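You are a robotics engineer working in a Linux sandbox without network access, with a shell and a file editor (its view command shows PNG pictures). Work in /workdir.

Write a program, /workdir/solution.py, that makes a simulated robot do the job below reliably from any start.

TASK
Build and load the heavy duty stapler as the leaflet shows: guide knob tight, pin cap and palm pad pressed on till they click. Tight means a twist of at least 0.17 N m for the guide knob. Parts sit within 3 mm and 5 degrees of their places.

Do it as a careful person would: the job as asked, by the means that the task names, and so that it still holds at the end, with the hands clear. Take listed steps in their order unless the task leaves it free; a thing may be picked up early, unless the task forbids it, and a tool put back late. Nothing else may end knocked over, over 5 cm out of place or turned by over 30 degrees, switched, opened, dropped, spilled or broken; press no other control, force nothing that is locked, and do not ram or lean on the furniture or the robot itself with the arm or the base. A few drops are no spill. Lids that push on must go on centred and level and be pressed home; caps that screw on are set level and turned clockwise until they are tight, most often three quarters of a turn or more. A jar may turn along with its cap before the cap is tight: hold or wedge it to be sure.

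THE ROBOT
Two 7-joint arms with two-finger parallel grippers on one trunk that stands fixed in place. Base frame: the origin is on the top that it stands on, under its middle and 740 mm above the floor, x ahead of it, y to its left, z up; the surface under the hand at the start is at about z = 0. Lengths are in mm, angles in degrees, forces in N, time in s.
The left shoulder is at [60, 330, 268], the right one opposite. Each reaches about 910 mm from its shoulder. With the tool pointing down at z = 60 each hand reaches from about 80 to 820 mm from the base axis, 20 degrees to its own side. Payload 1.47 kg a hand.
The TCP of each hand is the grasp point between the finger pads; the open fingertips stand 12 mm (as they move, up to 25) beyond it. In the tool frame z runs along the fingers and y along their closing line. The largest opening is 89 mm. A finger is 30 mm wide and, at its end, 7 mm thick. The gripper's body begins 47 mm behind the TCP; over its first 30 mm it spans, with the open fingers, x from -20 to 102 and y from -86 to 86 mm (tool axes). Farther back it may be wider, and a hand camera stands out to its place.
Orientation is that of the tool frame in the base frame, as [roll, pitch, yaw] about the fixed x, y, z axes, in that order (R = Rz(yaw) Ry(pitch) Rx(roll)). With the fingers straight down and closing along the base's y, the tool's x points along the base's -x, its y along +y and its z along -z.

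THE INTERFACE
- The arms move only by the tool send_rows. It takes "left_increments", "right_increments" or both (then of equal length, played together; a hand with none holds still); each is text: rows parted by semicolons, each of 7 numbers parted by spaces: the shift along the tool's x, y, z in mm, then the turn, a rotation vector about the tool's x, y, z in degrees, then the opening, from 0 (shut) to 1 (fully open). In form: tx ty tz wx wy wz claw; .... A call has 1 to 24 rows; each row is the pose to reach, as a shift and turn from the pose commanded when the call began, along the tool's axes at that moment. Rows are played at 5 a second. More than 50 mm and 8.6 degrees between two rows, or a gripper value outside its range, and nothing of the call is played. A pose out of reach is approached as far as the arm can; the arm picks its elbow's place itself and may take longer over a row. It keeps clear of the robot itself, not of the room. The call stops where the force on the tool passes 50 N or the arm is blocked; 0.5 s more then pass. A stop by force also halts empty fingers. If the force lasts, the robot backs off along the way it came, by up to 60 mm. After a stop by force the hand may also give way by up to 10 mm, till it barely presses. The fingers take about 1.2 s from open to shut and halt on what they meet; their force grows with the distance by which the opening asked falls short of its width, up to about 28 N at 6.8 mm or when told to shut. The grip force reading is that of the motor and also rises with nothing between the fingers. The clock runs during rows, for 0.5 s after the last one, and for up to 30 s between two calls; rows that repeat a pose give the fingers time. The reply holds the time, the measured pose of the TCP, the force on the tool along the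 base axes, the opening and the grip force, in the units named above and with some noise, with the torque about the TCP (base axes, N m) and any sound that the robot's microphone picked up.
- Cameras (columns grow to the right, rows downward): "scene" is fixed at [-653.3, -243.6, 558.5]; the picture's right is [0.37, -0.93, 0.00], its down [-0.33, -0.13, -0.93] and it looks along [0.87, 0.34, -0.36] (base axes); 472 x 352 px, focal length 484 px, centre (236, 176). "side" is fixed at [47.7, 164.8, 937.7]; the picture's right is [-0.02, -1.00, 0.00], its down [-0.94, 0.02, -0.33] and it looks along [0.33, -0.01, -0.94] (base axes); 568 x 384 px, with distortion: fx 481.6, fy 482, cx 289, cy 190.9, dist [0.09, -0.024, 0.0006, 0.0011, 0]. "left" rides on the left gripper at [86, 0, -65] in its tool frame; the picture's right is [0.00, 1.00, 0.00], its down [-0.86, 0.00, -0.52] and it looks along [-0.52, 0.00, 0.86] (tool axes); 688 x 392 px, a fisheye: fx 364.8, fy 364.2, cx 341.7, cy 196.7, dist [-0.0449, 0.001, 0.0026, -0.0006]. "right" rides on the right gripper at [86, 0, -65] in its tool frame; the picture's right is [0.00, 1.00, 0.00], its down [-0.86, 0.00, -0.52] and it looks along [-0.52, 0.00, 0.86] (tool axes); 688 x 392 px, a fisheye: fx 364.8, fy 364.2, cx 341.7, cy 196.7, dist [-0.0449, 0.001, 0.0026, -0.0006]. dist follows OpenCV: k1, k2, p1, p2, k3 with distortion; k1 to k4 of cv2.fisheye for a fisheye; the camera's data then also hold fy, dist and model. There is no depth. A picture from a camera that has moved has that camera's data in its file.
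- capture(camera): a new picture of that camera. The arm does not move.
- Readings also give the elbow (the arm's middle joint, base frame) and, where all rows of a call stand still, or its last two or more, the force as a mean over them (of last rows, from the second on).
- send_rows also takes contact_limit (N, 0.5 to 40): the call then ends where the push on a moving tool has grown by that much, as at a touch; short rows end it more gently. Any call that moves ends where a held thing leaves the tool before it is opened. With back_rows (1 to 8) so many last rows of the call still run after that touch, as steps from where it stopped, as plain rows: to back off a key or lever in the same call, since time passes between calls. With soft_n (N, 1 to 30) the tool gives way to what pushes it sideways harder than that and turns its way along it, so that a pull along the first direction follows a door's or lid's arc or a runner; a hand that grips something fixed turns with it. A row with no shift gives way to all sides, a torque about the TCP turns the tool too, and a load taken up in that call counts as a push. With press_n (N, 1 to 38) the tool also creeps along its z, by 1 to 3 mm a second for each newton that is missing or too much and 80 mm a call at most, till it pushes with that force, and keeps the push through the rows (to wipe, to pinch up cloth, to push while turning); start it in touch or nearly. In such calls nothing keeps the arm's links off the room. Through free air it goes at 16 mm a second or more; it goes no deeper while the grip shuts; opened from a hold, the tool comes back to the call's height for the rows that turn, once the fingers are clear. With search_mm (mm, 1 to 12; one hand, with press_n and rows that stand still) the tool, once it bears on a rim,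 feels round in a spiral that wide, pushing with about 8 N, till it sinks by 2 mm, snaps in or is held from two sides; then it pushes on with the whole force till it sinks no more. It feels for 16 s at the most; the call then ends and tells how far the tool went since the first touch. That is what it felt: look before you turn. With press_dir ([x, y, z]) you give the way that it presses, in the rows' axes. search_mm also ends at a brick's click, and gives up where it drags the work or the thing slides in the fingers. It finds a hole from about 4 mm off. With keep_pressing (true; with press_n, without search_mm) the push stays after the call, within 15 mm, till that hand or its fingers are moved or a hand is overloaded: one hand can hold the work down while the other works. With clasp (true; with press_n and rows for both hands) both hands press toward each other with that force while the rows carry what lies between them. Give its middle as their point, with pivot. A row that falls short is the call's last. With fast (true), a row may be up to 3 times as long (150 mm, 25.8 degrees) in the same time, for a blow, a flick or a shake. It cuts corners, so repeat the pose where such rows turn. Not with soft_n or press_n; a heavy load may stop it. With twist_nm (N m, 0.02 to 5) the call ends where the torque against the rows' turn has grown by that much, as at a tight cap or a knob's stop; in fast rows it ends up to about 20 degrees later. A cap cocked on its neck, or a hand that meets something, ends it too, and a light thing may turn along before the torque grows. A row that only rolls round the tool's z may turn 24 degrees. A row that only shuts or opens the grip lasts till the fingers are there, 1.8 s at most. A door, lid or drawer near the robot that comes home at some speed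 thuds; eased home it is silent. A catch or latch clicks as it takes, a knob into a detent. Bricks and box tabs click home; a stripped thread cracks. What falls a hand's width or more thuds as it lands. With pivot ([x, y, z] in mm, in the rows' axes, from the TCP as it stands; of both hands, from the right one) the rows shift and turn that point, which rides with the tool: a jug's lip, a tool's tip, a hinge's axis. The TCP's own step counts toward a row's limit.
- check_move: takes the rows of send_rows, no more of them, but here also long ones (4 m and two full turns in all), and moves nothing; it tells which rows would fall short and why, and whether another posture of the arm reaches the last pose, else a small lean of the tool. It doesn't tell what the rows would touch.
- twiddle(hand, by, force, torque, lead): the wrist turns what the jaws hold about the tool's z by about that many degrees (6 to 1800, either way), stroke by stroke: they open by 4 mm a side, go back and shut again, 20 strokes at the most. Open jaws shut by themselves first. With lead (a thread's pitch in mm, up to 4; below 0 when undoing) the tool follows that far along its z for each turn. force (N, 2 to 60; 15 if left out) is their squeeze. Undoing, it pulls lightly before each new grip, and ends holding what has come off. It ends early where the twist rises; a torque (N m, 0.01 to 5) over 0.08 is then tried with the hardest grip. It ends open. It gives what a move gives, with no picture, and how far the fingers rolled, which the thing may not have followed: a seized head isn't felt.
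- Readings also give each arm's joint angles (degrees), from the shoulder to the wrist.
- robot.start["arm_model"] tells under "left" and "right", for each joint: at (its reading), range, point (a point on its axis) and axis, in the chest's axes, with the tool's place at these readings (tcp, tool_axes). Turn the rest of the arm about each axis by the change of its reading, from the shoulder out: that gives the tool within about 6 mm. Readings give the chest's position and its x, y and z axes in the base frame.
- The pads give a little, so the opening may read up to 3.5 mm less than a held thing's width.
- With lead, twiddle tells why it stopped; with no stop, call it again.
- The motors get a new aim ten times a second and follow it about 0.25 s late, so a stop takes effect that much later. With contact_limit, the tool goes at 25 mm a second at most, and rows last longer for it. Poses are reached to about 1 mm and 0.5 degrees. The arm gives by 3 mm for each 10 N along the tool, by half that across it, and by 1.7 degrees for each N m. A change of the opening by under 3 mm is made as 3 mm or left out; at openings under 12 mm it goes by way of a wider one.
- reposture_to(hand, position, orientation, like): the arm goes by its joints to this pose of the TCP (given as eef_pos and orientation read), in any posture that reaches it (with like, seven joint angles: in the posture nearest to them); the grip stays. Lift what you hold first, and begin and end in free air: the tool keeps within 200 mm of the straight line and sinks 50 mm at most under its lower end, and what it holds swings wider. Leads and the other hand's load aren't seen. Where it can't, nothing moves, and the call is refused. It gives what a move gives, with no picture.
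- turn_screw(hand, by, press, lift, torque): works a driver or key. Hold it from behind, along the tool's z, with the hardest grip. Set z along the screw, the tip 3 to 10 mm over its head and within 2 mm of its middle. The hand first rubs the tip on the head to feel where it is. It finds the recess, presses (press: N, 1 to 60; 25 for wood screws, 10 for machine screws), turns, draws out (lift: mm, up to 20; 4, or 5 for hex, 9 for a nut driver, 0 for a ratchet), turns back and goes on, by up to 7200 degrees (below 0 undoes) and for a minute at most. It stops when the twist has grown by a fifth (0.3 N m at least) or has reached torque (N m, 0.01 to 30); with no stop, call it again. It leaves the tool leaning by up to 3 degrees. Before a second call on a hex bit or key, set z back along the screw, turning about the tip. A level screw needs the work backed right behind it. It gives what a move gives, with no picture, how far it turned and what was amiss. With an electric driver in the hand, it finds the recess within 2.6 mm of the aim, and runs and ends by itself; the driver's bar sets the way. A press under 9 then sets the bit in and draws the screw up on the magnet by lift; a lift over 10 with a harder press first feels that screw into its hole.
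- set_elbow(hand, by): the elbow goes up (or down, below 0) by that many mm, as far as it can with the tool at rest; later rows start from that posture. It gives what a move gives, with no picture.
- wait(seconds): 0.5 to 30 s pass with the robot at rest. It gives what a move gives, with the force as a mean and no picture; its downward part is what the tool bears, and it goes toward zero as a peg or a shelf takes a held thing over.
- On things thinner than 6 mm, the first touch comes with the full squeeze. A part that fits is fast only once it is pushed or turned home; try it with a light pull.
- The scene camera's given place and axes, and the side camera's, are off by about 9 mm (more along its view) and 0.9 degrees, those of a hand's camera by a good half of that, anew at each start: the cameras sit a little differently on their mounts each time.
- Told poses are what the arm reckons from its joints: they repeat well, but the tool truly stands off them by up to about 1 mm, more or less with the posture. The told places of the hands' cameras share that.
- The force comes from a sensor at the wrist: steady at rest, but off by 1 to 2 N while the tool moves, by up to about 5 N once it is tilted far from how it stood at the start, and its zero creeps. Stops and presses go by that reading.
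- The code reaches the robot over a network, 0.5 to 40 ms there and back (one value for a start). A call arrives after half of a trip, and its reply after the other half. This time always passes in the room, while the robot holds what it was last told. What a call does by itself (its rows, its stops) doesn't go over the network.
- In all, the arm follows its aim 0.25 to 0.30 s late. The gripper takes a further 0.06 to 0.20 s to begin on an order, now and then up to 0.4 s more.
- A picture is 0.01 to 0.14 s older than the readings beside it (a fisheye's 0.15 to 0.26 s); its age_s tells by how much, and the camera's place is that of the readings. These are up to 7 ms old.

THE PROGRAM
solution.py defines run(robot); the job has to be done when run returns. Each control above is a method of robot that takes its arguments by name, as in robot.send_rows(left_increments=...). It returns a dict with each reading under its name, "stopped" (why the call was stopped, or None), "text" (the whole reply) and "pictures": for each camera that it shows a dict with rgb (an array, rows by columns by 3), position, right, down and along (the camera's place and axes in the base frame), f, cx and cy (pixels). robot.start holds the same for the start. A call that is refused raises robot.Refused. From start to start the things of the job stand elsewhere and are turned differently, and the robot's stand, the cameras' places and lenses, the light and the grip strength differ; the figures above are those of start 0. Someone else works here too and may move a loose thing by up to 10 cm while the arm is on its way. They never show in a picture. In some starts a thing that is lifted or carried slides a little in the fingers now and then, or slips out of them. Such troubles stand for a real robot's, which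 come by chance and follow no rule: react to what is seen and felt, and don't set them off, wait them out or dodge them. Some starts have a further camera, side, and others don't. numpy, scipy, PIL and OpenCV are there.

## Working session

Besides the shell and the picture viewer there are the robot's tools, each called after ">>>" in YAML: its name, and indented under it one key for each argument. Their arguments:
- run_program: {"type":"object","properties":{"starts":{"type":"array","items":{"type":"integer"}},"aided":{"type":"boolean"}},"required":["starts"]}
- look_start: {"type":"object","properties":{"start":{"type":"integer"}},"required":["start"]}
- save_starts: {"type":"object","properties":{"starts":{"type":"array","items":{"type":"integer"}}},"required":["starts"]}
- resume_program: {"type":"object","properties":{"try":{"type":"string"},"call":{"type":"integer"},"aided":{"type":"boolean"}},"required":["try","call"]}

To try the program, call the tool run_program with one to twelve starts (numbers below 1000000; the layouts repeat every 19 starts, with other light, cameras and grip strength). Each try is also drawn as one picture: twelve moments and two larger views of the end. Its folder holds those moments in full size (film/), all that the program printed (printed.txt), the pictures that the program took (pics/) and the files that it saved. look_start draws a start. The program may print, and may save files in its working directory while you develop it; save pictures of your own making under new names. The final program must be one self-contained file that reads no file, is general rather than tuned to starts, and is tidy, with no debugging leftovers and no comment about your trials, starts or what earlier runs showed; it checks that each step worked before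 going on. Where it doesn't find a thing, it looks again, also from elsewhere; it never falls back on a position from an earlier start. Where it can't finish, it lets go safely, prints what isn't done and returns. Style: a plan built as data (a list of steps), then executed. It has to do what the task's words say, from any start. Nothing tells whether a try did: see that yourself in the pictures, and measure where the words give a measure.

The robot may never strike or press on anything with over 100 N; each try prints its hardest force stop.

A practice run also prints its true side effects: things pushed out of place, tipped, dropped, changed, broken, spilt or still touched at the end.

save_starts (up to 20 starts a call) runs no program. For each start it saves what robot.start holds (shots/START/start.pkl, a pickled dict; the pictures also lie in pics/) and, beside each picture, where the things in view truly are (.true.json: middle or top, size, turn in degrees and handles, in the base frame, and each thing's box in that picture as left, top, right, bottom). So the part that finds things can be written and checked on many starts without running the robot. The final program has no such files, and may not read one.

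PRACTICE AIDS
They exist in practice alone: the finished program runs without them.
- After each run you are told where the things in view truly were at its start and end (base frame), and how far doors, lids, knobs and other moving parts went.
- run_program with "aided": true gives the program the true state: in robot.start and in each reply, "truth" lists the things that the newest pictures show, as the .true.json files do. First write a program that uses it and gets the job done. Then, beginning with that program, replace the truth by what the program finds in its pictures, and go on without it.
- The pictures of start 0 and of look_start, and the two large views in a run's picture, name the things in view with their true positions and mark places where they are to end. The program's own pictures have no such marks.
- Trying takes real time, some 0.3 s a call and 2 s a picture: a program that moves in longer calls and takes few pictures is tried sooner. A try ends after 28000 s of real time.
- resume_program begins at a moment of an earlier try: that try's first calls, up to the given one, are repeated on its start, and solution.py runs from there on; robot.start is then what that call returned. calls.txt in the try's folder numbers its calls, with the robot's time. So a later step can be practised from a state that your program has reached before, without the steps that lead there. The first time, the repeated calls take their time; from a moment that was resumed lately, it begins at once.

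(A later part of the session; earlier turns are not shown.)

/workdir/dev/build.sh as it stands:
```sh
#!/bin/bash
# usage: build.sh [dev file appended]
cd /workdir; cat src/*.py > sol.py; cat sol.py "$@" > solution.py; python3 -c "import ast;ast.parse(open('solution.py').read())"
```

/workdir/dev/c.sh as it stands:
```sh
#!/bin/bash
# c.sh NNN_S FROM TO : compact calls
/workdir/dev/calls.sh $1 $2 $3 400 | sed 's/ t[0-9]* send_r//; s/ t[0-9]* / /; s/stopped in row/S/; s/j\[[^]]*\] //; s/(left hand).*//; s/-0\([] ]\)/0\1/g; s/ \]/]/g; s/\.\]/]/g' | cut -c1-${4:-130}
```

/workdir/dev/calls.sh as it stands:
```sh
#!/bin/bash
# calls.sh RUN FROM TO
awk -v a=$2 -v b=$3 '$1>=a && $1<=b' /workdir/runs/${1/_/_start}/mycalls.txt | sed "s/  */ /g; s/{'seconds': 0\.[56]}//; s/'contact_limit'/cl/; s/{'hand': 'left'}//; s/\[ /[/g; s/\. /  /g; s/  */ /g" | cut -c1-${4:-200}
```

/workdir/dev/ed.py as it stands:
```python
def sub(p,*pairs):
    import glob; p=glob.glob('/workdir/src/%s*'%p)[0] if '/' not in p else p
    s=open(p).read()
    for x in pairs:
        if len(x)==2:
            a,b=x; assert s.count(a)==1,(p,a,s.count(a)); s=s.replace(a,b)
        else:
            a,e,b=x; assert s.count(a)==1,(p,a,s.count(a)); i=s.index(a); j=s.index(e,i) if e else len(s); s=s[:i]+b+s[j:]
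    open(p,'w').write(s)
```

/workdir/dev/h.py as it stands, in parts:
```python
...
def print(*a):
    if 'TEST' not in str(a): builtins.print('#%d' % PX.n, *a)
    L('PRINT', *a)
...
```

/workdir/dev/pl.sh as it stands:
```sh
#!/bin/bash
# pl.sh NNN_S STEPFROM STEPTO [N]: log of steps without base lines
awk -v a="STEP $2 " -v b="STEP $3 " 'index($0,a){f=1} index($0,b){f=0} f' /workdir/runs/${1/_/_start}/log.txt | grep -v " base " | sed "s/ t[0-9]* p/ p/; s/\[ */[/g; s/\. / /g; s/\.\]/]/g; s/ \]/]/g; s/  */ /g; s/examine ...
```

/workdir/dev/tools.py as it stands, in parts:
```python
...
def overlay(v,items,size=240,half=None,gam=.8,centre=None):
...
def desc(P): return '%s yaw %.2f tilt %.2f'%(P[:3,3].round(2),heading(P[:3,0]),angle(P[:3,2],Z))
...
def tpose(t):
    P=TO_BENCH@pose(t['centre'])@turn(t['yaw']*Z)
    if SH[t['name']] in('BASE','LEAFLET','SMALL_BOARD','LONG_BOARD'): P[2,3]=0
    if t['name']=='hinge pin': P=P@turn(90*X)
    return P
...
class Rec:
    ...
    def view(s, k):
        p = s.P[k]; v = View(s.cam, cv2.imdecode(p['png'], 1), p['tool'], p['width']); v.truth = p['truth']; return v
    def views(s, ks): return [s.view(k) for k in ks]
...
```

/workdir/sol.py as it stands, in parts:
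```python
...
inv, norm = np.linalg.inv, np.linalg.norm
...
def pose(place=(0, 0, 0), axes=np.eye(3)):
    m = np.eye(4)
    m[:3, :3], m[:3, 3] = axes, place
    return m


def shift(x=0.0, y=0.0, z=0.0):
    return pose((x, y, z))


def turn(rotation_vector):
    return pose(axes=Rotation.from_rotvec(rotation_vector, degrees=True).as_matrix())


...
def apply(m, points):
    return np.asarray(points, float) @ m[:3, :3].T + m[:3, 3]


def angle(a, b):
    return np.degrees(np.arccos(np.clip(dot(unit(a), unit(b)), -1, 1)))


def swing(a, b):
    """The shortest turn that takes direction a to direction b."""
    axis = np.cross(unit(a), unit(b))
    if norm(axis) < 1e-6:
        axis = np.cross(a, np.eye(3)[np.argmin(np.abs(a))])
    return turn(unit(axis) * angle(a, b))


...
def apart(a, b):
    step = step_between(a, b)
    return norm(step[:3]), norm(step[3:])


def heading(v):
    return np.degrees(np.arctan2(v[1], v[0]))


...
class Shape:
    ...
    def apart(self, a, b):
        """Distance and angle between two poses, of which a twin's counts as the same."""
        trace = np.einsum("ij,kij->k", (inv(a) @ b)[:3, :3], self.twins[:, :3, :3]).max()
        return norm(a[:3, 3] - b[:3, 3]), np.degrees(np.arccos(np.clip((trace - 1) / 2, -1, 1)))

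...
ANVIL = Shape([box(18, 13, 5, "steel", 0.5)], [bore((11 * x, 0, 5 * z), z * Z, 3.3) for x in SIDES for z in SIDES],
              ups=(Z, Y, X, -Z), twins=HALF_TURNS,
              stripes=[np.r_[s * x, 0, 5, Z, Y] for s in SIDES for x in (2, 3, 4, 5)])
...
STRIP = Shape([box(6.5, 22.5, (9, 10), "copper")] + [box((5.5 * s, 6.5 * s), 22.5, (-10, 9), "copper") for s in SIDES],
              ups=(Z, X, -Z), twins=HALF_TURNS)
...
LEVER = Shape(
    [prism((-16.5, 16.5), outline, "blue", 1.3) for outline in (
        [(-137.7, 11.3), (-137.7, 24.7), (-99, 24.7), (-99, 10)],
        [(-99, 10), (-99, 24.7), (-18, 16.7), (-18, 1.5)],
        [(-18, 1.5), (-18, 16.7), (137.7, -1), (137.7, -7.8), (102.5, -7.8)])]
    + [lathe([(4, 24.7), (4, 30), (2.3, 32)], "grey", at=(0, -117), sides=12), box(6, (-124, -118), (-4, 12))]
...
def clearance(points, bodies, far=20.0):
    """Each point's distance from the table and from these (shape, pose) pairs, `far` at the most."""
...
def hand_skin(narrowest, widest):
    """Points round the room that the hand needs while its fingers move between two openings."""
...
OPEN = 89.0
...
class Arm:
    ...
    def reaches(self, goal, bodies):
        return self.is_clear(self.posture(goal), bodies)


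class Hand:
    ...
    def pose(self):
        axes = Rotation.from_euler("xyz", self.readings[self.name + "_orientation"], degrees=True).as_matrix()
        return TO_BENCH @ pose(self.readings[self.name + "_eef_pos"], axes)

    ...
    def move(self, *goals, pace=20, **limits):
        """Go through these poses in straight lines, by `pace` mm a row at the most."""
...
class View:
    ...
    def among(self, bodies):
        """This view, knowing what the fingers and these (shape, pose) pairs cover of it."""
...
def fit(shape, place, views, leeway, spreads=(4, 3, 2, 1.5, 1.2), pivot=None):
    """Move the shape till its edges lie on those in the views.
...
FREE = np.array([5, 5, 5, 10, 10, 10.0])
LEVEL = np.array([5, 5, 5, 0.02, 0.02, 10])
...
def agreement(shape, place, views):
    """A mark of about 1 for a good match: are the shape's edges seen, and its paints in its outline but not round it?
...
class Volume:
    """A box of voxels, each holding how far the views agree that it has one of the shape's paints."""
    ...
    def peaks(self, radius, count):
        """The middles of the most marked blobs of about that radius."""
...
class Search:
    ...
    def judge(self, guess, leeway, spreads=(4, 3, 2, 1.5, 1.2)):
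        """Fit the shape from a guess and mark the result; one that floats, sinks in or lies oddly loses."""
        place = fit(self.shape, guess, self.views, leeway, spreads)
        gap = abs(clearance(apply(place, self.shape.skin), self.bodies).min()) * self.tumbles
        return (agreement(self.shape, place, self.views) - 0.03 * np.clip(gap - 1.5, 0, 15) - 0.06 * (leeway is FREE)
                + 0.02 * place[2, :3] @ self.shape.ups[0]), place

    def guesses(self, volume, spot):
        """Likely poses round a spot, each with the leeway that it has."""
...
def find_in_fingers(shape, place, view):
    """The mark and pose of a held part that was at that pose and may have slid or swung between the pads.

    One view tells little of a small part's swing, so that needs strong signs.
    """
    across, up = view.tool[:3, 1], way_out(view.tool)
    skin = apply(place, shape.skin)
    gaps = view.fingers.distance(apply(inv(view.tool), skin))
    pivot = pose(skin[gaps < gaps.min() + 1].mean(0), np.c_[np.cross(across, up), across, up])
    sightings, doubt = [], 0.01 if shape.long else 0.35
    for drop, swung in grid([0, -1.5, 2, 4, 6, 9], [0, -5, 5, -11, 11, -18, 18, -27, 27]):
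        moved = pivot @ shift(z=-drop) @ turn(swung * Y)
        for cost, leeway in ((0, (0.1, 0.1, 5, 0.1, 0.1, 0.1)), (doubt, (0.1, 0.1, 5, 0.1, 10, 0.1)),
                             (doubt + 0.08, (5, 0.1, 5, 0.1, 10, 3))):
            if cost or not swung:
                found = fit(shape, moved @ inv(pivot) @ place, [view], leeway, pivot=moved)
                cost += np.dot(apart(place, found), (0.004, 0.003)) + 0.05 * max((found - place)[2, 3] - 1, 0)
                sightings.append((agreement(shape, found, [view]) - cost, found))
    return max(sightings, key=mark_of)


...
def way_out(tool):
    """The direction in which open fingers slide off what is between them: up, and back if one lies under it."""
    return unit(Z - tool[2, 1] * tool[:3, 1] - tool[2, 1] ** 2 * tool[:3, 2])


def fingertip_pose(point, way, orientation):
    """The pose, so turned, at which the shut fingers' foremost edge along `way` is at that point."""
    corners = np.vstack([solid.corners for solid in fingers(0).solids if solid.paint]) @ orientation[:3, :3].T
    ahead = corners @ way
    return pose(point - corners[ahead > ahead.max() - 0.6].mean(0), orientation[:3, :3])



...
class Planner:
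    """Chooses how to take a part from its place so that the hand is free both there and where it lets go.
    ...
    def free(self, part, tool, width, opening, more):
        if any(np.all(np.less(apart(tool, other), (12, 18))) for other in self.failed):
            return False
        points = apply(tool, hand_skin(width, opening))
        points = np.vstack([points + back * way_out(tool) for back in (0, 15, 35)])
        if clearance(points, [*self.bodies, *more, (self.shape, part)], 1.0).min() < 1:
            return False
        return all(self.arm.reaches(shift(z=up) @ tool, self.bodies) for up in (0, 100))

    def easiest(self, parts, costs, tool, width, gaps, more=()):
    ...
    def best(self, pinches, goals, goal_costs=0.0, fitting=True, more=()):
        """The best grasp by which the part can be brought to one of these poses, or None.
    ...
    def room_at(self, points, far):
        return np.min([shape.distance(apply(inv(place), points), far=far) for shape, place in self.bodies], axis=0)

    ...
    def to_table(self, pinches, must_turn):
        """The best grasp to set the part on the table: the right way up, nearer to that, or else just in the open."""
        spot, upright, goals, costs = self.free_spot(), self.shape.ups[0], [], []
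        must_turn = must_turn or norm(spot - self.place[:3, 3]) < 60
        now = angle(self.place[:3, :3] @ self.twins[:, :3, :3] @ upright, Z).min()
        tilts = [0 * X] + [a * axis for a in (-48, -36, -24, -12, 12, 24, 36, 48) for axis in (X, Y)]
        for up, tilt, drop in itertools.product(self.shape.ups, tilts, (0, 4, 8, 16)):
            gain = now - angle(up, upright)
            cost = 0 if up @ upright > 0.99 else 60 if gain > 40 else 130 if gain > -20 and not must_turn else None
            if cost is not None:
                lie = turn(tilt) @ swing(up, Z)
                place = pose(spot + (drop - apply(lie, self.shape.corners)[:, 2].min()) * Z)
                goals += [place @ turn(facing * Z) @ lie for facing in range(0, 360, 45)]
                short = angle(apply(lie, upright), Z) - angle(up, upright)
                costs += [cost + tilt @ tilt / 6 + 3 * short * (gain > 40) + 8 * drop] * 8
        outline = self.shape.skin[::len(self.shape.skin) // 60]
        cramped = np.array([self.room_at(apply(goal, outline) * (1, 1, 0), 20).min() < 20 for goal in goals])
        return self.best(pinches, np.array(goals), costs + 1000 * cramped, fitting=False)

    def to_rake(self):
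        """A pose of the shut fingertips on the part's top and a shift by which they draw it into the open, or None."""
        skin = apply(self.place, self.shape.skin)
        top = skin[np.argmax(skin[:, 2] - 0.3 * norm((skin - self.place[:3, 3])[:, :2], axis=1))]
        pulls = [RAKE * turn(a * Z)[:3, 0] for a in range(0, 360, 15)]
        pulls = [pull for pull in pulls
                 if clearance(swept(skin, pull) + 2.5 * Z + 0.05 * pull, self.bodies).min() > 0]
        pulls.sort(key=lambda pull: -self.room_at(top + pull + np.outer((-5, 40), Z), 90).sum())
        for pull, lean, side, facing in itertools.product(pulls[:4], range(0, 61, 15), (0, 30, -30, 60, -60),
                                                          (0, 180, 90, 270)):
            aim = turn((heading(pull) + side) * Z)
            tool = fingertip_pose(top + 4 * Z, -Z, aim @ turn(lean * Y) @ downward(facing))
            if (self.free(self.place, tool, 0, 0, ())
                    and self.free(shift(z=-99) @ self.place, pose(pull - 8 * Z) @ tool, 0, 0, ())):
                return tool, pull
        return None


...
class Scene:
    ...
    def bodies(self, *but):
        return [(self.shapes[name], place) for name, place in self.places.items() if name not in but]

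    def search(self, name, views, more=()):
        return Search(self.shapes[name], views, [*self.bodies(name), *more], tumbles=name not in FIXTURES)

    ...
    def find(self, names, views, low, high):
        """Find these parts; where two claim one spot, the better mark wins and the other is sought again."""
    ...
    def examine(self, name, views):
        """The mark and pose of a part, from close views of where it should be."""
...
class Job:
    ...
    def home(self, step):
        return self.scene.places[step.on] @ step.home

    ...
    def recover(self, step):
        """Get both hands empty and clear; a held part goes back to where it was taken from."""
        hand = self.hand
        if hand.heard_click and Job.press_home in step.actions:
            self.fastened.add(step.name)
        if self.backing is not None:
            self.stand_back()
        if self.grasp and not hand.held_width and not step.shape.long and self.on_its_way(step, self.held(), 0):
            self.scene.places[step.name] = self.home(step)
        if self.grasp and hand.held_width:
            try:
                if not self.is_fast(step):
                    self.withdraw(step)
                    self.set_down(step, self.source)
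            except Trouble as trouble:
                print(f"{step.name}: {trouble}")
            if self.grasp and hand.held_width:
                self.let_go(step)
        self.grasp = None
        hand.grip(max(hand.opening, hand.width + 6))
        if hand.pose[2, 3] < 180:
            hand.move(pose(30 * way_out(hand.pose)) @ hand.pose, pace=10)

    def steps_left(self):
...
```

```bash
cd /workdir && dev/pl.sh 050_464764 8 9 400 | grep -v "ex \(front\|rear\|pusher\|magaz\)" | head -32; echo; dev/pl.sh 050_600582 8 9 400 | grep -v "ex \(front\|rear\|pusher\|magaz\)" | grep -v "grasp None\|survey" | head -48
```

```text
#1088 p158 STEP 8 lever
#1184 p176 ex lever 1.09 [63 72 0] [-144.8 133.3 47.9] err[0.1 1 -0.1] 
#1184 p176 grasp c4 w33/47 f90 l0>f85 l0
#1196 p177 heard thud
#1197 p177 PRINT lever: TEST drop at [105.8 10.6 156.3] w0
#1228 p184 survey missing []
#1260 p190 ex lever 0.90 [52 79 0] [-275.2 174.1 16.9] err[-0.2 0.9 -0.1] tilt 173/173 
#1426 p220 ex lever 0.91 [53 79 0] [-275.2 174 16.7] err[-0.1 0.8 -0.3] tilt 173/173 
#1426 p220 grasp None
#1426 p220 grasp c203 w12/26 f170 l50>f89 l-40
#1469 p227 ex lever 0.82 [49 66 0] [-640 -109.9 16.5] err[-0 -0.3 -0.5] tilt 90/90 
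#1469 p227 grasp c149 w14/28 f185 l-10>f275 l89
#1480 p229 load slid 1.5 err[1.2 0.2 -0.8] w15.1
#1485 p230 load slid 0.7 err[2.3 0.9 -0.6] w15.1
#1490 p231 load slid 0.1 err[1.5 0.8 -1.2] w15.1
#1495 p232 load slid 0.0 err[1.7 0.8 -0.8] tilt 0/1 w15.1
#1500 p233 load slid 0.0 err[1.6 1.3 -1.1] tilt 0/1 w15.1
#1505 p234 load slid 0.1 err[1.9 0.8 -0.8] tilt 0/1 w15.1
#1510 p235 load slid 0.1 err[2.5 0.9 -1] w15.1
#1515 p236 load slid 0.0 err[1.5 0.6 -1.1] tilt 0/1 w15.1
#1520 p237 load slid 0.0 err[1.3 0.5 -0.9] tilt 0/1 w15.1
#1525 p238 load slid 0.0 err[1.2 0.8 -1.2] tilt 0/1 w15.1
#1530 p239 load slid 0.0 err[1.5 0.4 -0.5] tilt 1/1 w15.1
#1535 p240 load slid 0.0 err[1.4 0.7 -0.4] tilt 0/1 w15.1
#1540 p241 load slid 0.1 err[2 0.2 -1.2] tilt 0/1 w15.1
#1545 p242 load slid 0.0 err[1.7 1.2 -1.2] tilt 0/1 w15.1
#1550 p243 load slid 0.0 err[1.8 1 -1] tilt 0/1 w15.1
#1555 p244 load slid 0.0 err[1.7 0.5 -1.3] tilt 0/1 w15.1
#1560 p245 load slid 0.0 err[1.2 0.8 -0.6] tilt 0/1 w15.1
#1565 p246 load slid 0.0 err[1.5 0.1 -1.2] tilt 0/1 w15.1
#1566 p246 PRINT lever: it catches 14 mm short
#1605 p253 survey missing []

#1471 p221 STEP 8 lever
#1564 p239 ex lever 1.10 [64 72 0] [-144.6 133.2 47.8] err[0.4 1 -0.2] 
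#1564 p239 grasp c4 w33/47 f90 l0>f87 l0
#1576 p240 heard thud
#1577 p240 PRINT lever: TEST drop at [47.7 8 155.6] w0
#1646 p254 ex lever 0.74 [50 48 0] [-286.1 129.3 16.7] err[0.3 -0.1 -0.3] tilt 90/90 
#1816 p284 ex lever 0.76 [53 48 0] [-286 129.4 16.6] err[0.3 0 -0.4] tilt 90/90 
#1816 p284 grasp c221 w12/26 f180 l0>f135 l0
#1861 p291 ex lever 0.92 [55 74 0] [-640.5 -110.9 16.6] err[0.2 -0.6 -0.4] tilt 90/90 
#1861 p291 grasp c143 w14/28 f39 l-10>f97 l-91
#1872 p292 PRINT lever: it slipped out of the fingers
#1932 p305 ex lever 0.91 [58 82 0] [-656.1 -88.2 16.9] err[0 -0.5 -0.1] tilt 173/173 
#2098 p335 ex lever 0.96 [57 81 0] [-656 -88.1 16.7] err[0.2 -0.4 -0.3] tilt 173/173 
#2098 p335 grasp c198 w12/26 f121 l-41>f89 l50
#2140 p342 ex lever 0.82 [51 63 0] [-639.5 -109.6 16.7] err[0.5 -0 -0.3] tilt 90/90 
#2140 p342 grasp c189 w14/28 f174 l-30>f148 l81
#2151 p343 PRINT lever: it slipped out of the fingers
#2204 p356 ex lever 0.87 [57 77 0] [-634.1 -72.1 17.1] err[-0.6 0 0.1] tilt 173/173 
#2371 p386 ex lever 0.94 [57 77 0] [-633.9 -72 16.9] err[-0.3 0.1 -0.1] tilt 173/173 
#2371 p386 grasp c199 w12/26 f94 l-41>f89 l50
#2412 p393 ex lever 0.83 [51 64 0] [-640.9 -110.1 16.7] err[-0.3 0.2 -0.3] tilt 90/90 
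#2412 p393 grasp c189 w14/28 f174 l-30>f148 l81
#2456 p400 ex lever 0.85 [52 80 0] [-583.5 -123.6 16.9] err[-0.1 0.1 -0.1] tilt 173/173 
#2456 p400 grasp c200 w12/26 f73 l-40>f89 l50
#2496 p407 ex lever 0.80 [50 61 0] [-640.7 -108.1 16.5] err[-0.1 -0.6 -0.5] tilt 90/90 
#2496 p407 grasp c189 w14/28 f175 l-30>f148 l81
#2540 p414 ex lever 0.84 [52 79 0] [-575.2 -119.3 17] err[-0.3 0.2 -0] tilt 173/173 
#2540 p414 grasp c200 w12/26 f70 l-40>f89 l50
#2550 p415 PRINT lever: it slipped out of the fingers
#2606 p429 ex lever 0.91 [54 76 0] [-496.6 -147.7 17.1] err[-0.2 -0.6 0.1] tilt 172/173 
#2773 p459 ex lever 0.92 [55 76 0] [-496.5 -147.7 17] err[-0.2 -0.6 -0] tilt 172/173 
#2773 p459 grasp c131 w33/47 f152 l-3>f135 l-4
#2784 p460 PRINT lever: it slipped out of the fingers
#2837 p473 ex lever 0.98 [59 83 0] [-615.3 -140.2 16.9] err[-0.2 -0.2 -0.1] tilt 172/173 
#3001 p503 ex lever 0.97 [58 83 0] [-615.3 -140.2 16.9] err[-0.1 -0.2 -0.1] tilt 172/173 
#3001 p503 grasp c202 w12/26 f52 l-41>f89 l50
#3042 p510 ex lever 0.82 [50 63 0] [-641 -109.3 16.6] err[-0.4 -0.4 -0.4] tilt 90/90 
#3042 p510 grasp c189 w14/28 f174 l-30>f148 l81
#3059 p511 PRINT lever: stopped in row 3 (left hand): the held thing left the tool; the commanded pose is now the measur
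#3123 p525 ex lever 0.92 [57 75 0] [-613.6 -38.3 16.9] err[-0.5 0.6 -0.1] tilt 173/173 
#3290 p555 ex lever 0.93 [57 76 0] [-613.5 -38.4 17] err[-0.5 0.5 -0] tilt 173/173 
#3290 p555 grasp c138 w33/47 f174 l-3>f135 l-4
#3328 p562 ex lever 0.94 [60 82 0] [-640.1 -110 16.8] err[-0.1 -0.4 -0.2] tilt 173/173 
#3328 p562 grasp c202 w12/26 f50 l-41>f89 l50
#3370 p569 ex lever 0.84 [53 62 0] [-640.6 -109.6 16.6] err[0 -0.7 -0.4] tilt 90/90 
#3370 p569 grasp c189 w14/28 f174 l-30>f148 l81
#3414 p576 ex lever 0.40 [25 37 5] [-563.9 -35 17.5] err[-1.1 1.8 0.5] tilt 90/90 
#3469 p590 ex lever 0.83 [54 58 0] [-562.5 -35.9 16.4] err[0.3 0.9 -0.6] tilt 90/90 
```

```bash
cd /workdir && dev/c.sh 050_464764 1478 1494; grep -h "grasp c" runs/050_start464764/log.txt | tail -7 | cut -d' ' -f4-; grep -h "grasp c" runs/050_start600582/log.txt | tail -1;  echo; grep -h -A3 "grasp c.* w1[45]/2[89] .*l-\?[89][0-9]$" runs/04*/log.txt | grep -A3 "w1[45]" | cut -d' ' -f4- | cut -c1-70 | head -24; dev/py <<'E'
R=Rec('050_464764'); p=R.P[230]; sc=R.at(230); B=sc.places['base']
print('tool in lever',p['grasp'][:3,3],'tool in base',(inv(B)@p['tool']).round(2)[:3])
cv2.imwrite('/tmp/a.png',np.hstack([R.view(k).rgb for k in (228,230)])[...,::-1])
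E
```

```text
1478 [-364.3 164.6 137.1] f[-2 -2.4 -5.2] t[4 -20 36] w15.1 
1479 wait [-364.3 164.6 137.2] f[-2 -2.5 -4.7] t[4 -19 34] w15.1 
1481 [-366.1 163.4 137.2] f[-2 -2.6 -5] t[4 -21 32] w15.1 
1482 wait [-366.1 163.4 137.2] f[-2 -2.6 -5] t[6 -24 32] w15.1 
1483 {cl: 4} [-365.8 163.6 120.7] f[-2.7 -2.5 -3.5] t[21 -28 35] w15.1 S 9 
1484 wait [-365.8 163.6 120.6] f[-2.6 -2.7 -3.4] t[19 -28 30] w15.1 
1486 [-366.4 163.7 123.6] f[-2.3 -2.7 -5] t[6 -25 33] w15.1 
1487 {cl: 4} [-366.5 161.9 123.7] f[-2.2 -2.8 -5] t[6 -28 34] w15.1 
1488 {cl: 4} [-366.5 162.1 121] f[-2.2 -2.6 -5.2] t[7 -28 33] w15.1 S 4 
1489 wait [-366.5 162.1 121.1] f[-2.2 -2.7 -5.2] t[7 -28 34] w15.1 
1491 [-366.7 162.4 123] f[-2.2 -2.8 -5] t[6 -28 36] w15.1 
1492 {cl: 4} [-367.7 162.6 123.6] f[-2.2 -2.3 -5] t[6 -27 27] w15.1 
1493 {cl: 4} [-367.6 162.4 120.6] f[-2.5 -2.3 -4] t[14 -23 32] w15.1 S 4 
1494 wait [-367.6 162.4 120.6] f[-2.4 -2.4 -3.8] t[12 -22 34] w15.1 
grasp c203 w12/26 f170 l50>f89 l-40
grasp c149 w14/28 f185 l-10>f275 l89
grasp c149 w14/28 f186 l-10>f275 l89
grasp c149 w14/28 f186 l-10>f275 l89
grasp c149 w14/28 f186 l-10>f275 l89
grasp c149 w14/28 f186 l-10>f275 l89
grasp c149 w14/28 f187 l-10>f275 l89
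#3469 t5614 p590 grasp c155 w14/28 f162 l10>f257 l91

grasp c146 w14/28 f88 l0>f94 l-90
load slid 0.9 err[ 0.7  0.7 -0.5] tilt 0/0 w15.1
advance off [0. 0. 0.] at [ 0.7 -0.4 -0.1]
advance off [0. 0. 0.] at [0.6 0.  0.1]
--
grasp c149 w14/28 f185 l0>f267 l90
PRINT lever: it slipped out of the fingers
base -353.72 154.05 0.12 yaw -2.57 err[-0.2 -0.1  0.1] tilt 0/0
survey missing [] cpu 533
--
grasp c157 w14/28 f185 l10>f257 l91
load slid 0.8 err[-0.8  0.4 -1.1] tilt 0/0 w15.2
advance off [0. 0. 0.] at [-0.3 -0.4 -0.5]
advance off [0. 0. 0.] at [-0.1 -0.2 -0.1]
--
grasp c144 w14/28 f174 l0>f267 l90
PRINT lever: it slipped out of the fingers
base -328.44 146.68 -0.69 yaw -2.51 err[ 1.1 -0.4 -0.7] tilt 0/0
survey missing [] cpu 608
--
grasp c144 w14/28 f174 l0>f267 l90
load slid 1.7 err[ 1.3  0.5 -0.6] tilt 0/0 w15.2
advance off [0. 0. 0.] at [0.8 0.  0.6]
advance off [0. 0. 0.] at [-0.2  0.3  0. ]
tool in lever [-26.71  10.81   6.24] tool in base [[  0.22  -0.     0.98 -26.37]
 [ -0.97  -0.1    0.22   7.05]
 [  0.1   -0.99  -0.02 120.99]]
```

View /tmp/a.png

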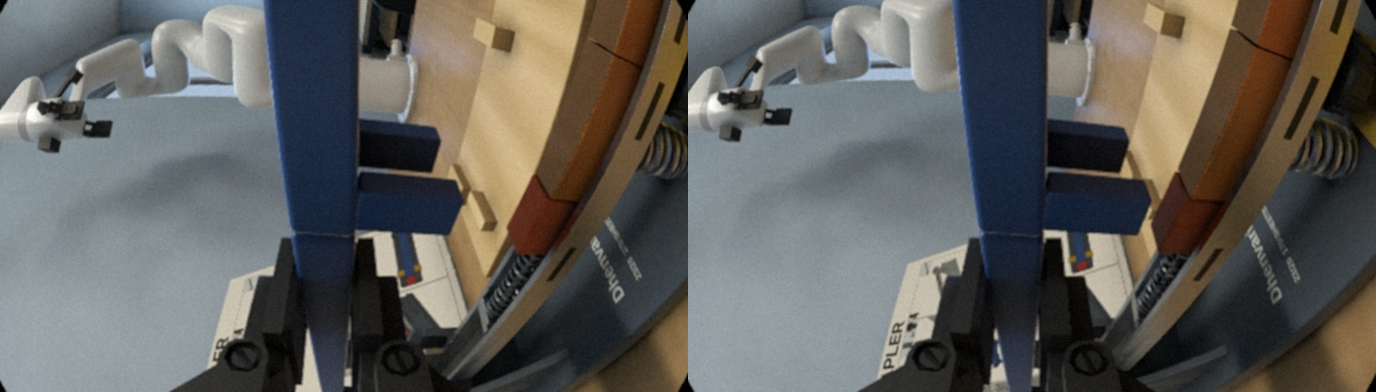

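```bash
cd /workdir && dev/py <<'E'
for d in ('050_464764','050_600582'):
    R=Rec(d); ks=R.find('lever','look_at_load'); ks=[k for k in ks if 'advance' not in R.P[k]['by']]
    for k in ks:
        p=R.P[k]; sc=R.at(k); H=p['tool']@inv(p['grasp']); t=[t for t in p['truth'] if t['name']=='stapler lever'][0]; T=tpose(t)
        v=R.view(k).among(sc.bodies()); m,P=find_in_fingers(LEVER,H,v)
        F=fit(LEVER,T,[v],(1,1,1,.5,.5,.5)); G=fit(LEVER,P,[v],FREE)
        print(d,k,'yaw believed %.1f found %.1f (%.2f) true %.1f | fit from truth %.1f (%.2f) free %.1f (%.2f)'%(heading(H[:,0]),heading(P[:,0]),m,heading(T[:,0]),heading(F[:,0]),agreement(LEVER,F,[v]),heading(G[:,0]),agreement(LEVER,G,[v])),(P-T)[:3,3].round(1),(G-T)[:3,3].round(1))
E
dev/c.sh 050_600582 1866 1872;  dev/c.sh 050_600582 2146 2151
```

```text
050_464764 228 yaw believed -4.6 found -7.4 (0.51) true -5.0 | fit from truth -4.8 (0.47) free -7.1 (0.58) [ 1.2  0.2 -0.8] [ 0.8  0.2 -0.7]
050_464764 290 yaw believed -4.3 found -7.2 (0.53) true -4.0 | fit from truth -4.0 (0.51) free -6.9 (0.57) [ 2.1  0.3 -0.2] [ 1.5  0.2 -0.1]
050_464764 345 yaw believed -4.7 found -7.3 (0.56) true -5.0 | fit from truth -4.7 (0.54) free -7.0 (0.62) [ 1.4  0.2 -0.8] [ 1.2  0.4 -0.8]
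050_464764 408 yaw believed -4.2 found -6.9 (0.53) true -4.0 | fit from truth -4.1 (0.53) free -6.5 (0.57) [ 1.4  0.4 -0.5] [ 1.   0.4 -0.3]
050_464764 463 yaw believed -4.5 found -7.2 (0.52) true -5.0 | fit from truth -4.6 (0.54) free -6.8 (0.61) [ 1.1  0.2 -0.3] [ 0.8  0.4 -0.2]
050_464764 525 yaw believed -4.4 found -7.0 (0.50) true -4.0 | fit from truth -4.2 (0.53) free -6.4 (0.59) [ 1.7  0.1 -0.5] [ 1.2  0.2 -0.2]
050_600582 591 yaw believed -2.8 found 2.7 (0.48) true -3.0 | fit from truth -2.6 (0.59) free 2.7 (0.62) [ 0.8  2.1 -0.7] [ 0.3  2.  -0. ]
1866 [-628.5 -92 79.7] f[1.1 0.1 -0.3] t[1 21 -5] w27.9 
1867 wait [-628.4 -92 79.7] f[1.3 0 -0.1] t[2 22 -5] w27.9 
1869 {cl: 5} [-628.1 -91.9 45.4] f[1.2 0.2 -0.1] t[0 21 -4] w27.9 
1870 [-628.2 -91.8 45.5] f[1.1 0.2 0.2] t[0 20 -7] w15.2 
1871 {cl: 9} [-627.8 -91.9 65.5] f[1.3 0.1 -3] t[6 13 -5] w15.2 
1872 [-627.7 -91.9 137.1] f[1.3 0 -0.1] t[1 21 -5] w0.0 S 4 
2146 wait [-636.7 -103.1 76.6] f[0.9 -0.4 0] t[8 15 -2] w28.9 
2148 {cl: 5} [-636.5 -103 42.3] f[0.8 -0.5 -0.1] t[8 13 0] w28.9 
2149 [-636.5 -103 42.3] f[0.8 -0.5 0] t[11 10 2] w15.2 
2150 {cl: 9} [-635.8 -102.2 62.2] f[0.9 -0.5 -2.9] t[8 10 -1] w15.2 
2151 [-630.4 -106.7 95.4] f[0.8 -0.5 0.1] t[9 13 1] w0.0 S 5 
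```

```bash
cd /workdir && dev/c.sh 050_600582 2424 2430; dev/py <<'E'
st=STEP['lever']
for d,k in (('050_464764',226),('050_600582',341),('050_422383',None),('050_342821',None)):
    R=Rec(d); k=k or R.find('lever','locate')[0]; sc=R.at(k)
    if d in('050_464764','050_600582'): print(d,'up in lever',sc.places['lever'][2,:3].round(2))
    for up in (X,-X):
        o=[]
        for f in (0,90,180,270):
            P=shift(-640,-110,16.5)@turn(f*Z)@swing(up,Z); pl=Planner(R.hand.arm,LEVER,P,sc.bodies('lever'),[])
            g=pl.best(st.pinches,sc.places['base']@st.home@pl.twins)
            o.append(g and 'c%d f%d'%(g.cost,heading((g.goal@g.tool)[:,0])))
        print('  ',d,up,o)
E
```

```text
2424 [-636.3 -134.6 85.3] f[1.2 -0.3 -3] t[-6 4 15] w15.2 
2425 wait [-636.3 -134.6 85.4] f[1.2 -0.3 -2.7] t[-6 4 15] w15.2 
2426 {cl: 3} [-636.1 -134.2 64.4] f[1.2 -0.4 -2.7] t[-7 3 15] w15.2 S 11 
2427 [-635.8 -134 64] f[1.1 -0.3 -2.4] t[-6 3 15] w18.1 
2428 [-661.5 -163.6 71.9] f[1.1 -0.3 -2.6] t[-8 3 12] w21.3 
2429 [-661.8 -164 180.3] f[1.3 -0.2 -2.3] t[-4 1 13] w21.3 
2430 repost [-565 -168.7 180.4] f[1.1 -0.6 0.1] t[11 18 -3] w20.3 
050_464764 up in lever [-1. -0.  0.]
   050_464764 [1. 0. 0.] ['c131 f85', 'c130 f85', 'c137 f-104', 'c136 f-104']
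   050_464764 [-1. -0. -0.] ['c140 f85', 'c141 f85', 'c148 f-94', 'c149 f-84']
050_600582 up in lever [ 1. -0. -0.]
   050_600582 [1. 0. 0.] ['c139 f97', 'c139 f97', 'c146 f97', None]
   050_600582 [-1. -0. -0.] ['c150 f77', 'c151 f77', 'c156 f-102', 'c157 f-102']
   050_422383 [1. 0. 0.] ['c139 f101', 'c138 f101', 'c146 f101', 'c148 f-78']
   050_422383 [-1. -0. -0.] ['c159 f101', 'c160 f101', 'c167 f101', 'c169 f-78']
   050_342821 [1. 0. 0.] ['c131 f96', 'c130 f96', 'c138 f96', 'c137 f-93']
   050_342821 [-1. -0. -0.] ['c140 f96', 'c140 f96', 'c148 f96', 'c149 f-83']
```

```bash
cd /workdir && dev/py <<'E'
def ori(T): return 'f%d l%d' % (heading(T[:3, 0]) % 360, round(angle(T[:3, 2], -Z)*np.sign(T[2, 0] + 1e-3)))
R=Rec('050_600582'); sc=R.at(341); st=STEP['lever']
for up in (X,-X):
    o=[]
    for f in range(0,360,45):
        P=shift(-640,-110,16.5)@turn(f*Z)@swing(up,Z); pl=Planner(R.hand.arm,LEVER,P,sc.bodies('lever'),[])
        g=pl.best(st.pinches,sc.places['base']@st.home@pl.twins); o.append(g and int(g.cost))
    print(up,o)
for n in ('lever','magazine'):
  st=STEP[n]; S=st.shape
  for up in S.ups[1:]:
    for f in (0,270):
        P=shift(-640,-110,-(S.corners@up).min())@turn(f*Z)@swing(up,Z); pl=Planner(R.hand.arm,S,P,sc.bodies('lever',n),[])
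        g=pl.to_table(st.pinches,True)
        print(n,up.round(1),f,g and 'c%d w%d %s>%s up %s drop %.0f head %.0f'%(g.cost,g.width,ori(P@g.tool),ori(g.goal@g.tool),g.goal[2,:3].round(2),apply(g.goal,S.corners)[:,2].min(),heading(g.goal[:,1])-90))
E
```

```text
[1. 0. 0.] [139, 137, 139, 142, 146, 148, None, 143]
[-1. -0. -0.] [150, 149, 151, 155, 156, 155, 157, 154]
lever [1. 0. 0.] 0 c196 w14 f264 l-30>f148 l81 up [-0.   -0.21  0.98] drop 0 head -90
lever [1. 0. 0.] 270 c189 w14 f174 l-30>f148 l81 up [-0.   -0.21  0.98] drop 0 head -90
lever [-1. -0. -0.] 0 c190 w14 f95 l30>f166 l-81 up [-0.   -0.21  0.98] drop 0 head 45
lever [-1. -0. -0.] 270 c194 w14 f185 l-30>f211 l81 up [-0.   -0.21  0.98] drop 0 head -90
lever [ 0.  -0.1 -1. ] 0 c201 w12 f174 l-40>f225 l50 up [-1.  0.  0.] drop 0 head -135
lever [ 0.  -0.1 -1. ] 270 c202 w12 f84 l-40>f225 l50 up [-1.  0.  0.] drop 0 head -135
magazine [1. 0. 0.] 0 c181 w13 f180 l-10>f89 l68 up [0.21 0.   0.98] drop 0 head -90
magazine [1. 0. 0.] 270 c181 w13 f89 l-10>f89 l68 up [0.21 0.   0.98] drop 0 head -90
magazine [-1. -0. -0.] 0 c308 w13 f180 l10>f156 l-81 up [-0.   -0.41  0.91] drop 0 head -90
magazine [-1. -0. -0.] 270 c192 w13 f270 l-10>f270 l68 up [-0.21  0.    0.98] drop 0 head -90
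magazine [-0. -0. -1.] 0 c229 w22 f90 l-30>f147 l78 up [-0.91  0.41  0.  ] drop 0 head 90
magazine [-0. -0. -1.] 270 c229 w22 f179 l-30>f147 l78 up [ 0.91 -0.41  0.  ] drop 0 head -90
```

```bash
cd /workdir/dev && python3 - <<'E'
from ed import sub
sub('45',
('''    One view tells little of a small part's swing, so that needs strong signs.
''','''    One view tells little of a swing, so that needs strong signs unless a long part's weight can bring it about.
'''),
('''0.01 if shape.long else 0.35''','''0.01 if shape.long and abs(across[2]) < 0.5 else 0.35'''))
sub('50',
('''def fingertip_pose(''','''def can_back_out(tool, bodies):
    """Whether the hand, backed out from this pose and raised, is well clear of tall things such as the walls."""
    return clearance(apply(tool, hand_skin(0, OPEN)) + 40 * way_out(tool) + 120 * Z, bodies, 12).min() >= 12


def fingertip_pose('''),
('''        return all(self.arm.reaches(shift(z=up) @ tool, self.bodies) for up in (0, 100))
''','''        return (can_back_out(tool, self.bodies)
                and all(self.arm.reaches(shift(z=up) @ tool, self.bodies) for up in (0, 100)))
'''),
('''        tilts = [0 * X] + [a''','''    def to_rake''','''        tilts = [0 * X] + [a * axis for a in (-48, -36, -24, -12, 12, 24, 36, 48) for axis in (X, Y)]
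        tilts, drops = ([0 * Y, 12 * Y, -12 * Y], (0,)) if self.shape.long else (tilts, (0, 4, 8, 16))
        for up, tilt, drop in itertools.product(self.shape.ups, tilts, drops):
            gain = now - angle(up, upright)
            if gain > -20:
                cost = 0 if up @ upright > 0.99 else 60 if gain > 40 else 700 if must_turn else 130
                lie = turn(tilt) @ swing(up, Z)
                place = pose(spot + (drop - apply(lie, self.shape.corners)[:, 2].min()) * Z)
                goals += [place @ turn(facing * Z) @ lie for facing in range(0, 360, 45)]
                short = angle(apply(lie, upright), Z) - angle(up, upright)
                costs += [cost + tilt @ tilt / 6 + 3 * short * (gain > 40) + 8 * drop] * 8
        outline = self.shape.skin[::len(self.shape.skin) // 60]
        useless = [self.room_at(apply(goal, outline) * (1, 1, 0), 20).min() < 20
                   or np.all(np.less(self.shape.apart(goal, self.place), (60, 40))) for goal in goals]
        return self.best(pinches, np.array(goals), costs + 1000 * np.array(useless), fitting=False)

'''))
sub('70',('''            hand.move(pose(30 * way_out(hand.pose)) @ hand.pose, pace=10)
''','''            way = way_out(hand.pose) if can_back_out(hand.pose, self.scene.bodies()) else Z
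            hand.move(pose(30 * way) @ hand.pose, pace=10)
'''))
E
cd ..; bash dev/build.sh; dev/pl.sh 050_873743 0 1 14; dev/pl.sh 050_630915 5 6 60 | grep -v "grasp None\|ex mag" | head -24;  dev/pl.sh 050_681925 5 7 200 | grep -v "grasp None\|ex mag" | head -26
```

```text
#1 p0 STEP 0 anvil
#73 p16 survey missing []
#88 p19 ex anvil 0.76 [50 61 0] [-692.1 -99.9 12.5] err[2.3 0.5 7.5] tilt 29/0 
#88 p19 grasp c21 w26/40 f158 l-19>f3 l10
#102 p21 load slid 8.6 err[-4.3 -1.8 -2.6] tilt 0/29 w26.4
#107 p22 load slid 3.4 err[-3.8 -1.6 -6.4] tilt 27/29 w26.1
#111 p22 adv [3 0.6 -0] at [3.4 0.6 1.2]
#132 p25 ex anvil 1.49 [99 16 23] [-315.5 17.2 29.8] err[-0.1 0.2 -0.2] tilt 24/23 HOME [8.5 1 7.2] 24.1
#132 p25 measure anvil 1.49 False key [8.4 1.6 7.2]
#132 p25 PRINT anvil: it is not seen in its place
#151 p28 ex anvil 1.51 [94 13 18] [-315.6 17.2 30.1] err[-0.3 0.2 0.1] tilt 24/23 HOME [8.3 1 7.5] 24.1
#225 p43 ex anvil 1.51 [93 12 16] [-315.6 17.2 30.2] err[-0.2 0.2 0.2] tilt 24/23 HOME [8.4 1.2 7.3] 24.1
#225 p43 grasp c20 w26/40 f182 l-14>f3 l10
#237 p45 load slid 0.0 err[-0.3 -0.5 0.7] tilt 0/1 w26.1
#978 p148 STEP 5 front strip
#994 p151 ex front strip 0.91 [60 61 0] [-657.1 137.1 6.3] err[0.5 -0 0.3] tilt 90/90 
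#994 p151 grasp c152 w45/59 f167 l10>f135 l10
#1021 p155 ex front strip 0.90 [62 55 0] [-680.9 -90 6.4] err[0.8 0.5 0.4] tilt 90/90 
#1021 p155 grasp c119 w45/59 f314 l-40>f89 l50
#1052 p159 ex front strip 0.62 [54 19 0] [-679.6 -91.7 10.8] 
#1052 p159 grasp c140 w45/59 f90 l-40>f89 l50
#1082 p163 ex front strip 0.92 [58 68 0] [-679.8 -89.2 6.5] err[0.4 -0.1 0.5] tilt 90/90 
#1082 p163 grasp c111 w45/59 f90 l50>f135 l-40
#1113 p167 ex front strip 0.57 [44 30 0] [-680.1 -90.4 10.4] err[0.1 0.2 0.4] tilt 180/180 
#1113 p167 grasp c151 w45/59 f134 l-30>f270 l60
#1144 p171 ex front strip 0.91 [59 64 0] [-680 -89.9 6.7] err[0.3 0.6 0.7] tilt 90/90 
#1144 p171 grasp c111 w45/59 f89 l50>f135 l-40
#1161 p172 PRINT front strip: it does not stay the right way up
#1177 p175 ex front strip 0.81 [55 61 0] [-679.6 -90.1 9.8] err[0.6 0.4 -0.2] tilt 2/0 
#1251 p190 ex front strip 0.88 [57 58 0] [-679.6 -90.2 9.5] err[0.7 0.4 -0.5] tilt 2/0 
#1251 p190 grasp c8 w13/27 f224 l2>f87 l0
#1264 p191 PRINT front strip: TEST drop at [-118.5 -93.1 128] w0
#1294 p198 survey missing []
#1308 p201 ex front strip 0.86 [52 69 0] [-494.2 60.1 24.4] err[0.1 0 0.4] tilt 98/98 
#1384 p216 ex front strip 0.93 [52 71 0] [-494.2 60.1 24.7] err[0.1 0 0.7] tilt 98/98 
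#1384 p216 grasp c169 w45/52 f17 l61>f135 l-28
#1414 p220 ex front strip 0.87 [54 61 0] [-681.8 -88.2 9.7] err[0.5 0.2 -0.3] 
#1414 p220 grasp c8 w13/27 f224 l0>f87 l0
#1294 p194 STEP 5 front strip
#1311 p197 ex front strip 0.72 [51 39 0] [-637.4 98.8 17.8] err[0.4 -0.2 -0.2] 
#1311 p197 grasp c7 w13/27 f51 l0>f90 l0
#1325 p198 PRINT front strip: TEST drop at [0.4 -95.9 102] w0
#1344 p201 ex front strip 0.81 [55 58 0] [-333.4 54.8 31] err[0.4 -0.3 0] tilt 9/9 
#1433 p216 ex front strip 1.01 [58 83 0] [-333.2 54.9 31.3] err[0.5 -0.3 0.3] tilt 9/9 
#1433 p216 PRINT front strip: there is no room to take it
#1465 p224 survey missing []
#1481 p227 ex front strip 1.02 [61 78 0] [-333.4 54.7 31.3] err[0.3 -0.4 0.3] tilt 8/9 
#1570 p242 ex front strip 1.04 [62 81 0] [-333.3 54.9 30.9] err[0.5 -0.3 -0.1] tilt 8/9 
#1570 p242 PRINT front strip: there is no room to take it
#1589 p245 ex front strip 0.93 [53 77 1] [-333.3 54.8 31.2] err[0.5 -0.4 0.2] tilt 8/9 
#1678 p260 ex front strip 1.02 [61 80 0] [-333.2 54.8 31] err[0.6 -0.3 0] tilt 8/9 
#1678 p260 PRINT front strip: there is no room to take it
#1708 p267 survey missing []
#1724 p270 ex front strip 0.99 [58 80 1] [-333.1 54.7 31.1] err[0.6 -0.5 0.1] tilt 8/9 
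#1751 p277 survey missing []
#1766 p280 ex front strip 0.82 [59 39 0] [-563.2 167.7 17.7] err[1.1 -0.6 -0.3] 
#1854 p295 ex front strip 0.81 [59 40 0] [-563.2 167.7 17.4] err[1 -0.6 -0.6] 
#1854 p295 grasp c3 w13/27 f165 l0>f90 l0
#1865 p297 load slid 0.8 err[-0 -0.7 0.4] tilt 0/1 w12.8
#1867 p297 adv at [0.2 0.1 0]
#1868 p297 adv at [-1 0.5 -0.2]
#1869 p297 adv at [-0.3 0.4 0.5]
#1890 p300 ex front strip 0.79 [60 34 0] [-309.1 10.4 66.4] err[-0.1 -0.3 -0.6] HOME [-0.2 -0.2 0.3] 0.4
#1890 p300 STEP 6 rear strip
```

```bash
cd /workdir && dev/py <<'E'
R=Rec('050_873743'); sc=R.at(18); V=R.views([16,17,18]); print('survey pose',desc(sc.places['anvil']))
t=[t for t in R.P[18]['truth'] if t['name']=='anvil'][0]; s=sc.search('anvil',V); m,P=s.judge(tpose(t),LEVEL); print('from truth',m,desc(P))
m,Q=sc.examine('anvil',V); print('examine',m,desc(Q))
place=sc.places['anvil']; reach=np.array([1,1,0])*ANVIL.radius+(20,20,30)
vol=Volume(ANVIL,s.views,np.maximum(place[:3,3]-reach,(-1e4,-1e4,1)),place[:3,3]+reach,2,True); sp=vol.peaks(ANVIL.radius,1)[0]; print(sp)
for G,lw in s.guesses(vol,sp)[:4]:
    m,H=s.judge(G,lw); print('  ',desc(G),'->',round(m,2),desc(H))
a=np.hstack([overlay(v,[(ANVIL,Q)],size=260,half=70) for v in V])
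R=Rec('050_681925'); sc=R.at(215); V=R.views([213,214,215]); P=sc.places['front strip']; print(desc(inv(sc.places['base'])@P))
b=np.hstack([overlay(v,[(STRIP,P)],size=260,half=120) for v in V])
cv2.imwrite('/tmp/a.png',np.hstack([a,b])[...,::-1])
E
```

```text
survey pose [-667.09  -39.6     4.26] yaw 161.76 tilt 0.00
from truth 1.3636612410498996 [-693.57 -100.45    4.7 ] yaw 155.91 tilt 0.00
examine 0.7555674798791459 [-692.11  -99.94   12.51] yaw 158.22 tilt 28.84
[-697.85  -82.36   33.  ]
   [-699.81 -100.05   13.  ] yaw -89.85 tilt 90.00 -> -0.07 [-699.36 -100.15   12.81] yaw -87.14 tilt 90.00
   [-699.79 -102.17   13.  ] yaw 90.01 tilt 90.00 -> -0.17 [-699.9  -101.28   14.16] yaw 92.70 tilt 90.00
   [-699.51  -94.78   18.  ] yaw -178.89 tilt 90.00 -> -0.13 [-699.43  -94.51   18.69] yaw -4.97 tilt 90.00
   [-699.46  -95.87   18.  ] yaw 0.74 tilt 90.00 -> -0.01 [-699.49  -96.24   17.72] yaw -124.62 tilt 90.00
[-23.68 -52.38  31.16] yaw 153.48 tilt 8.82
```

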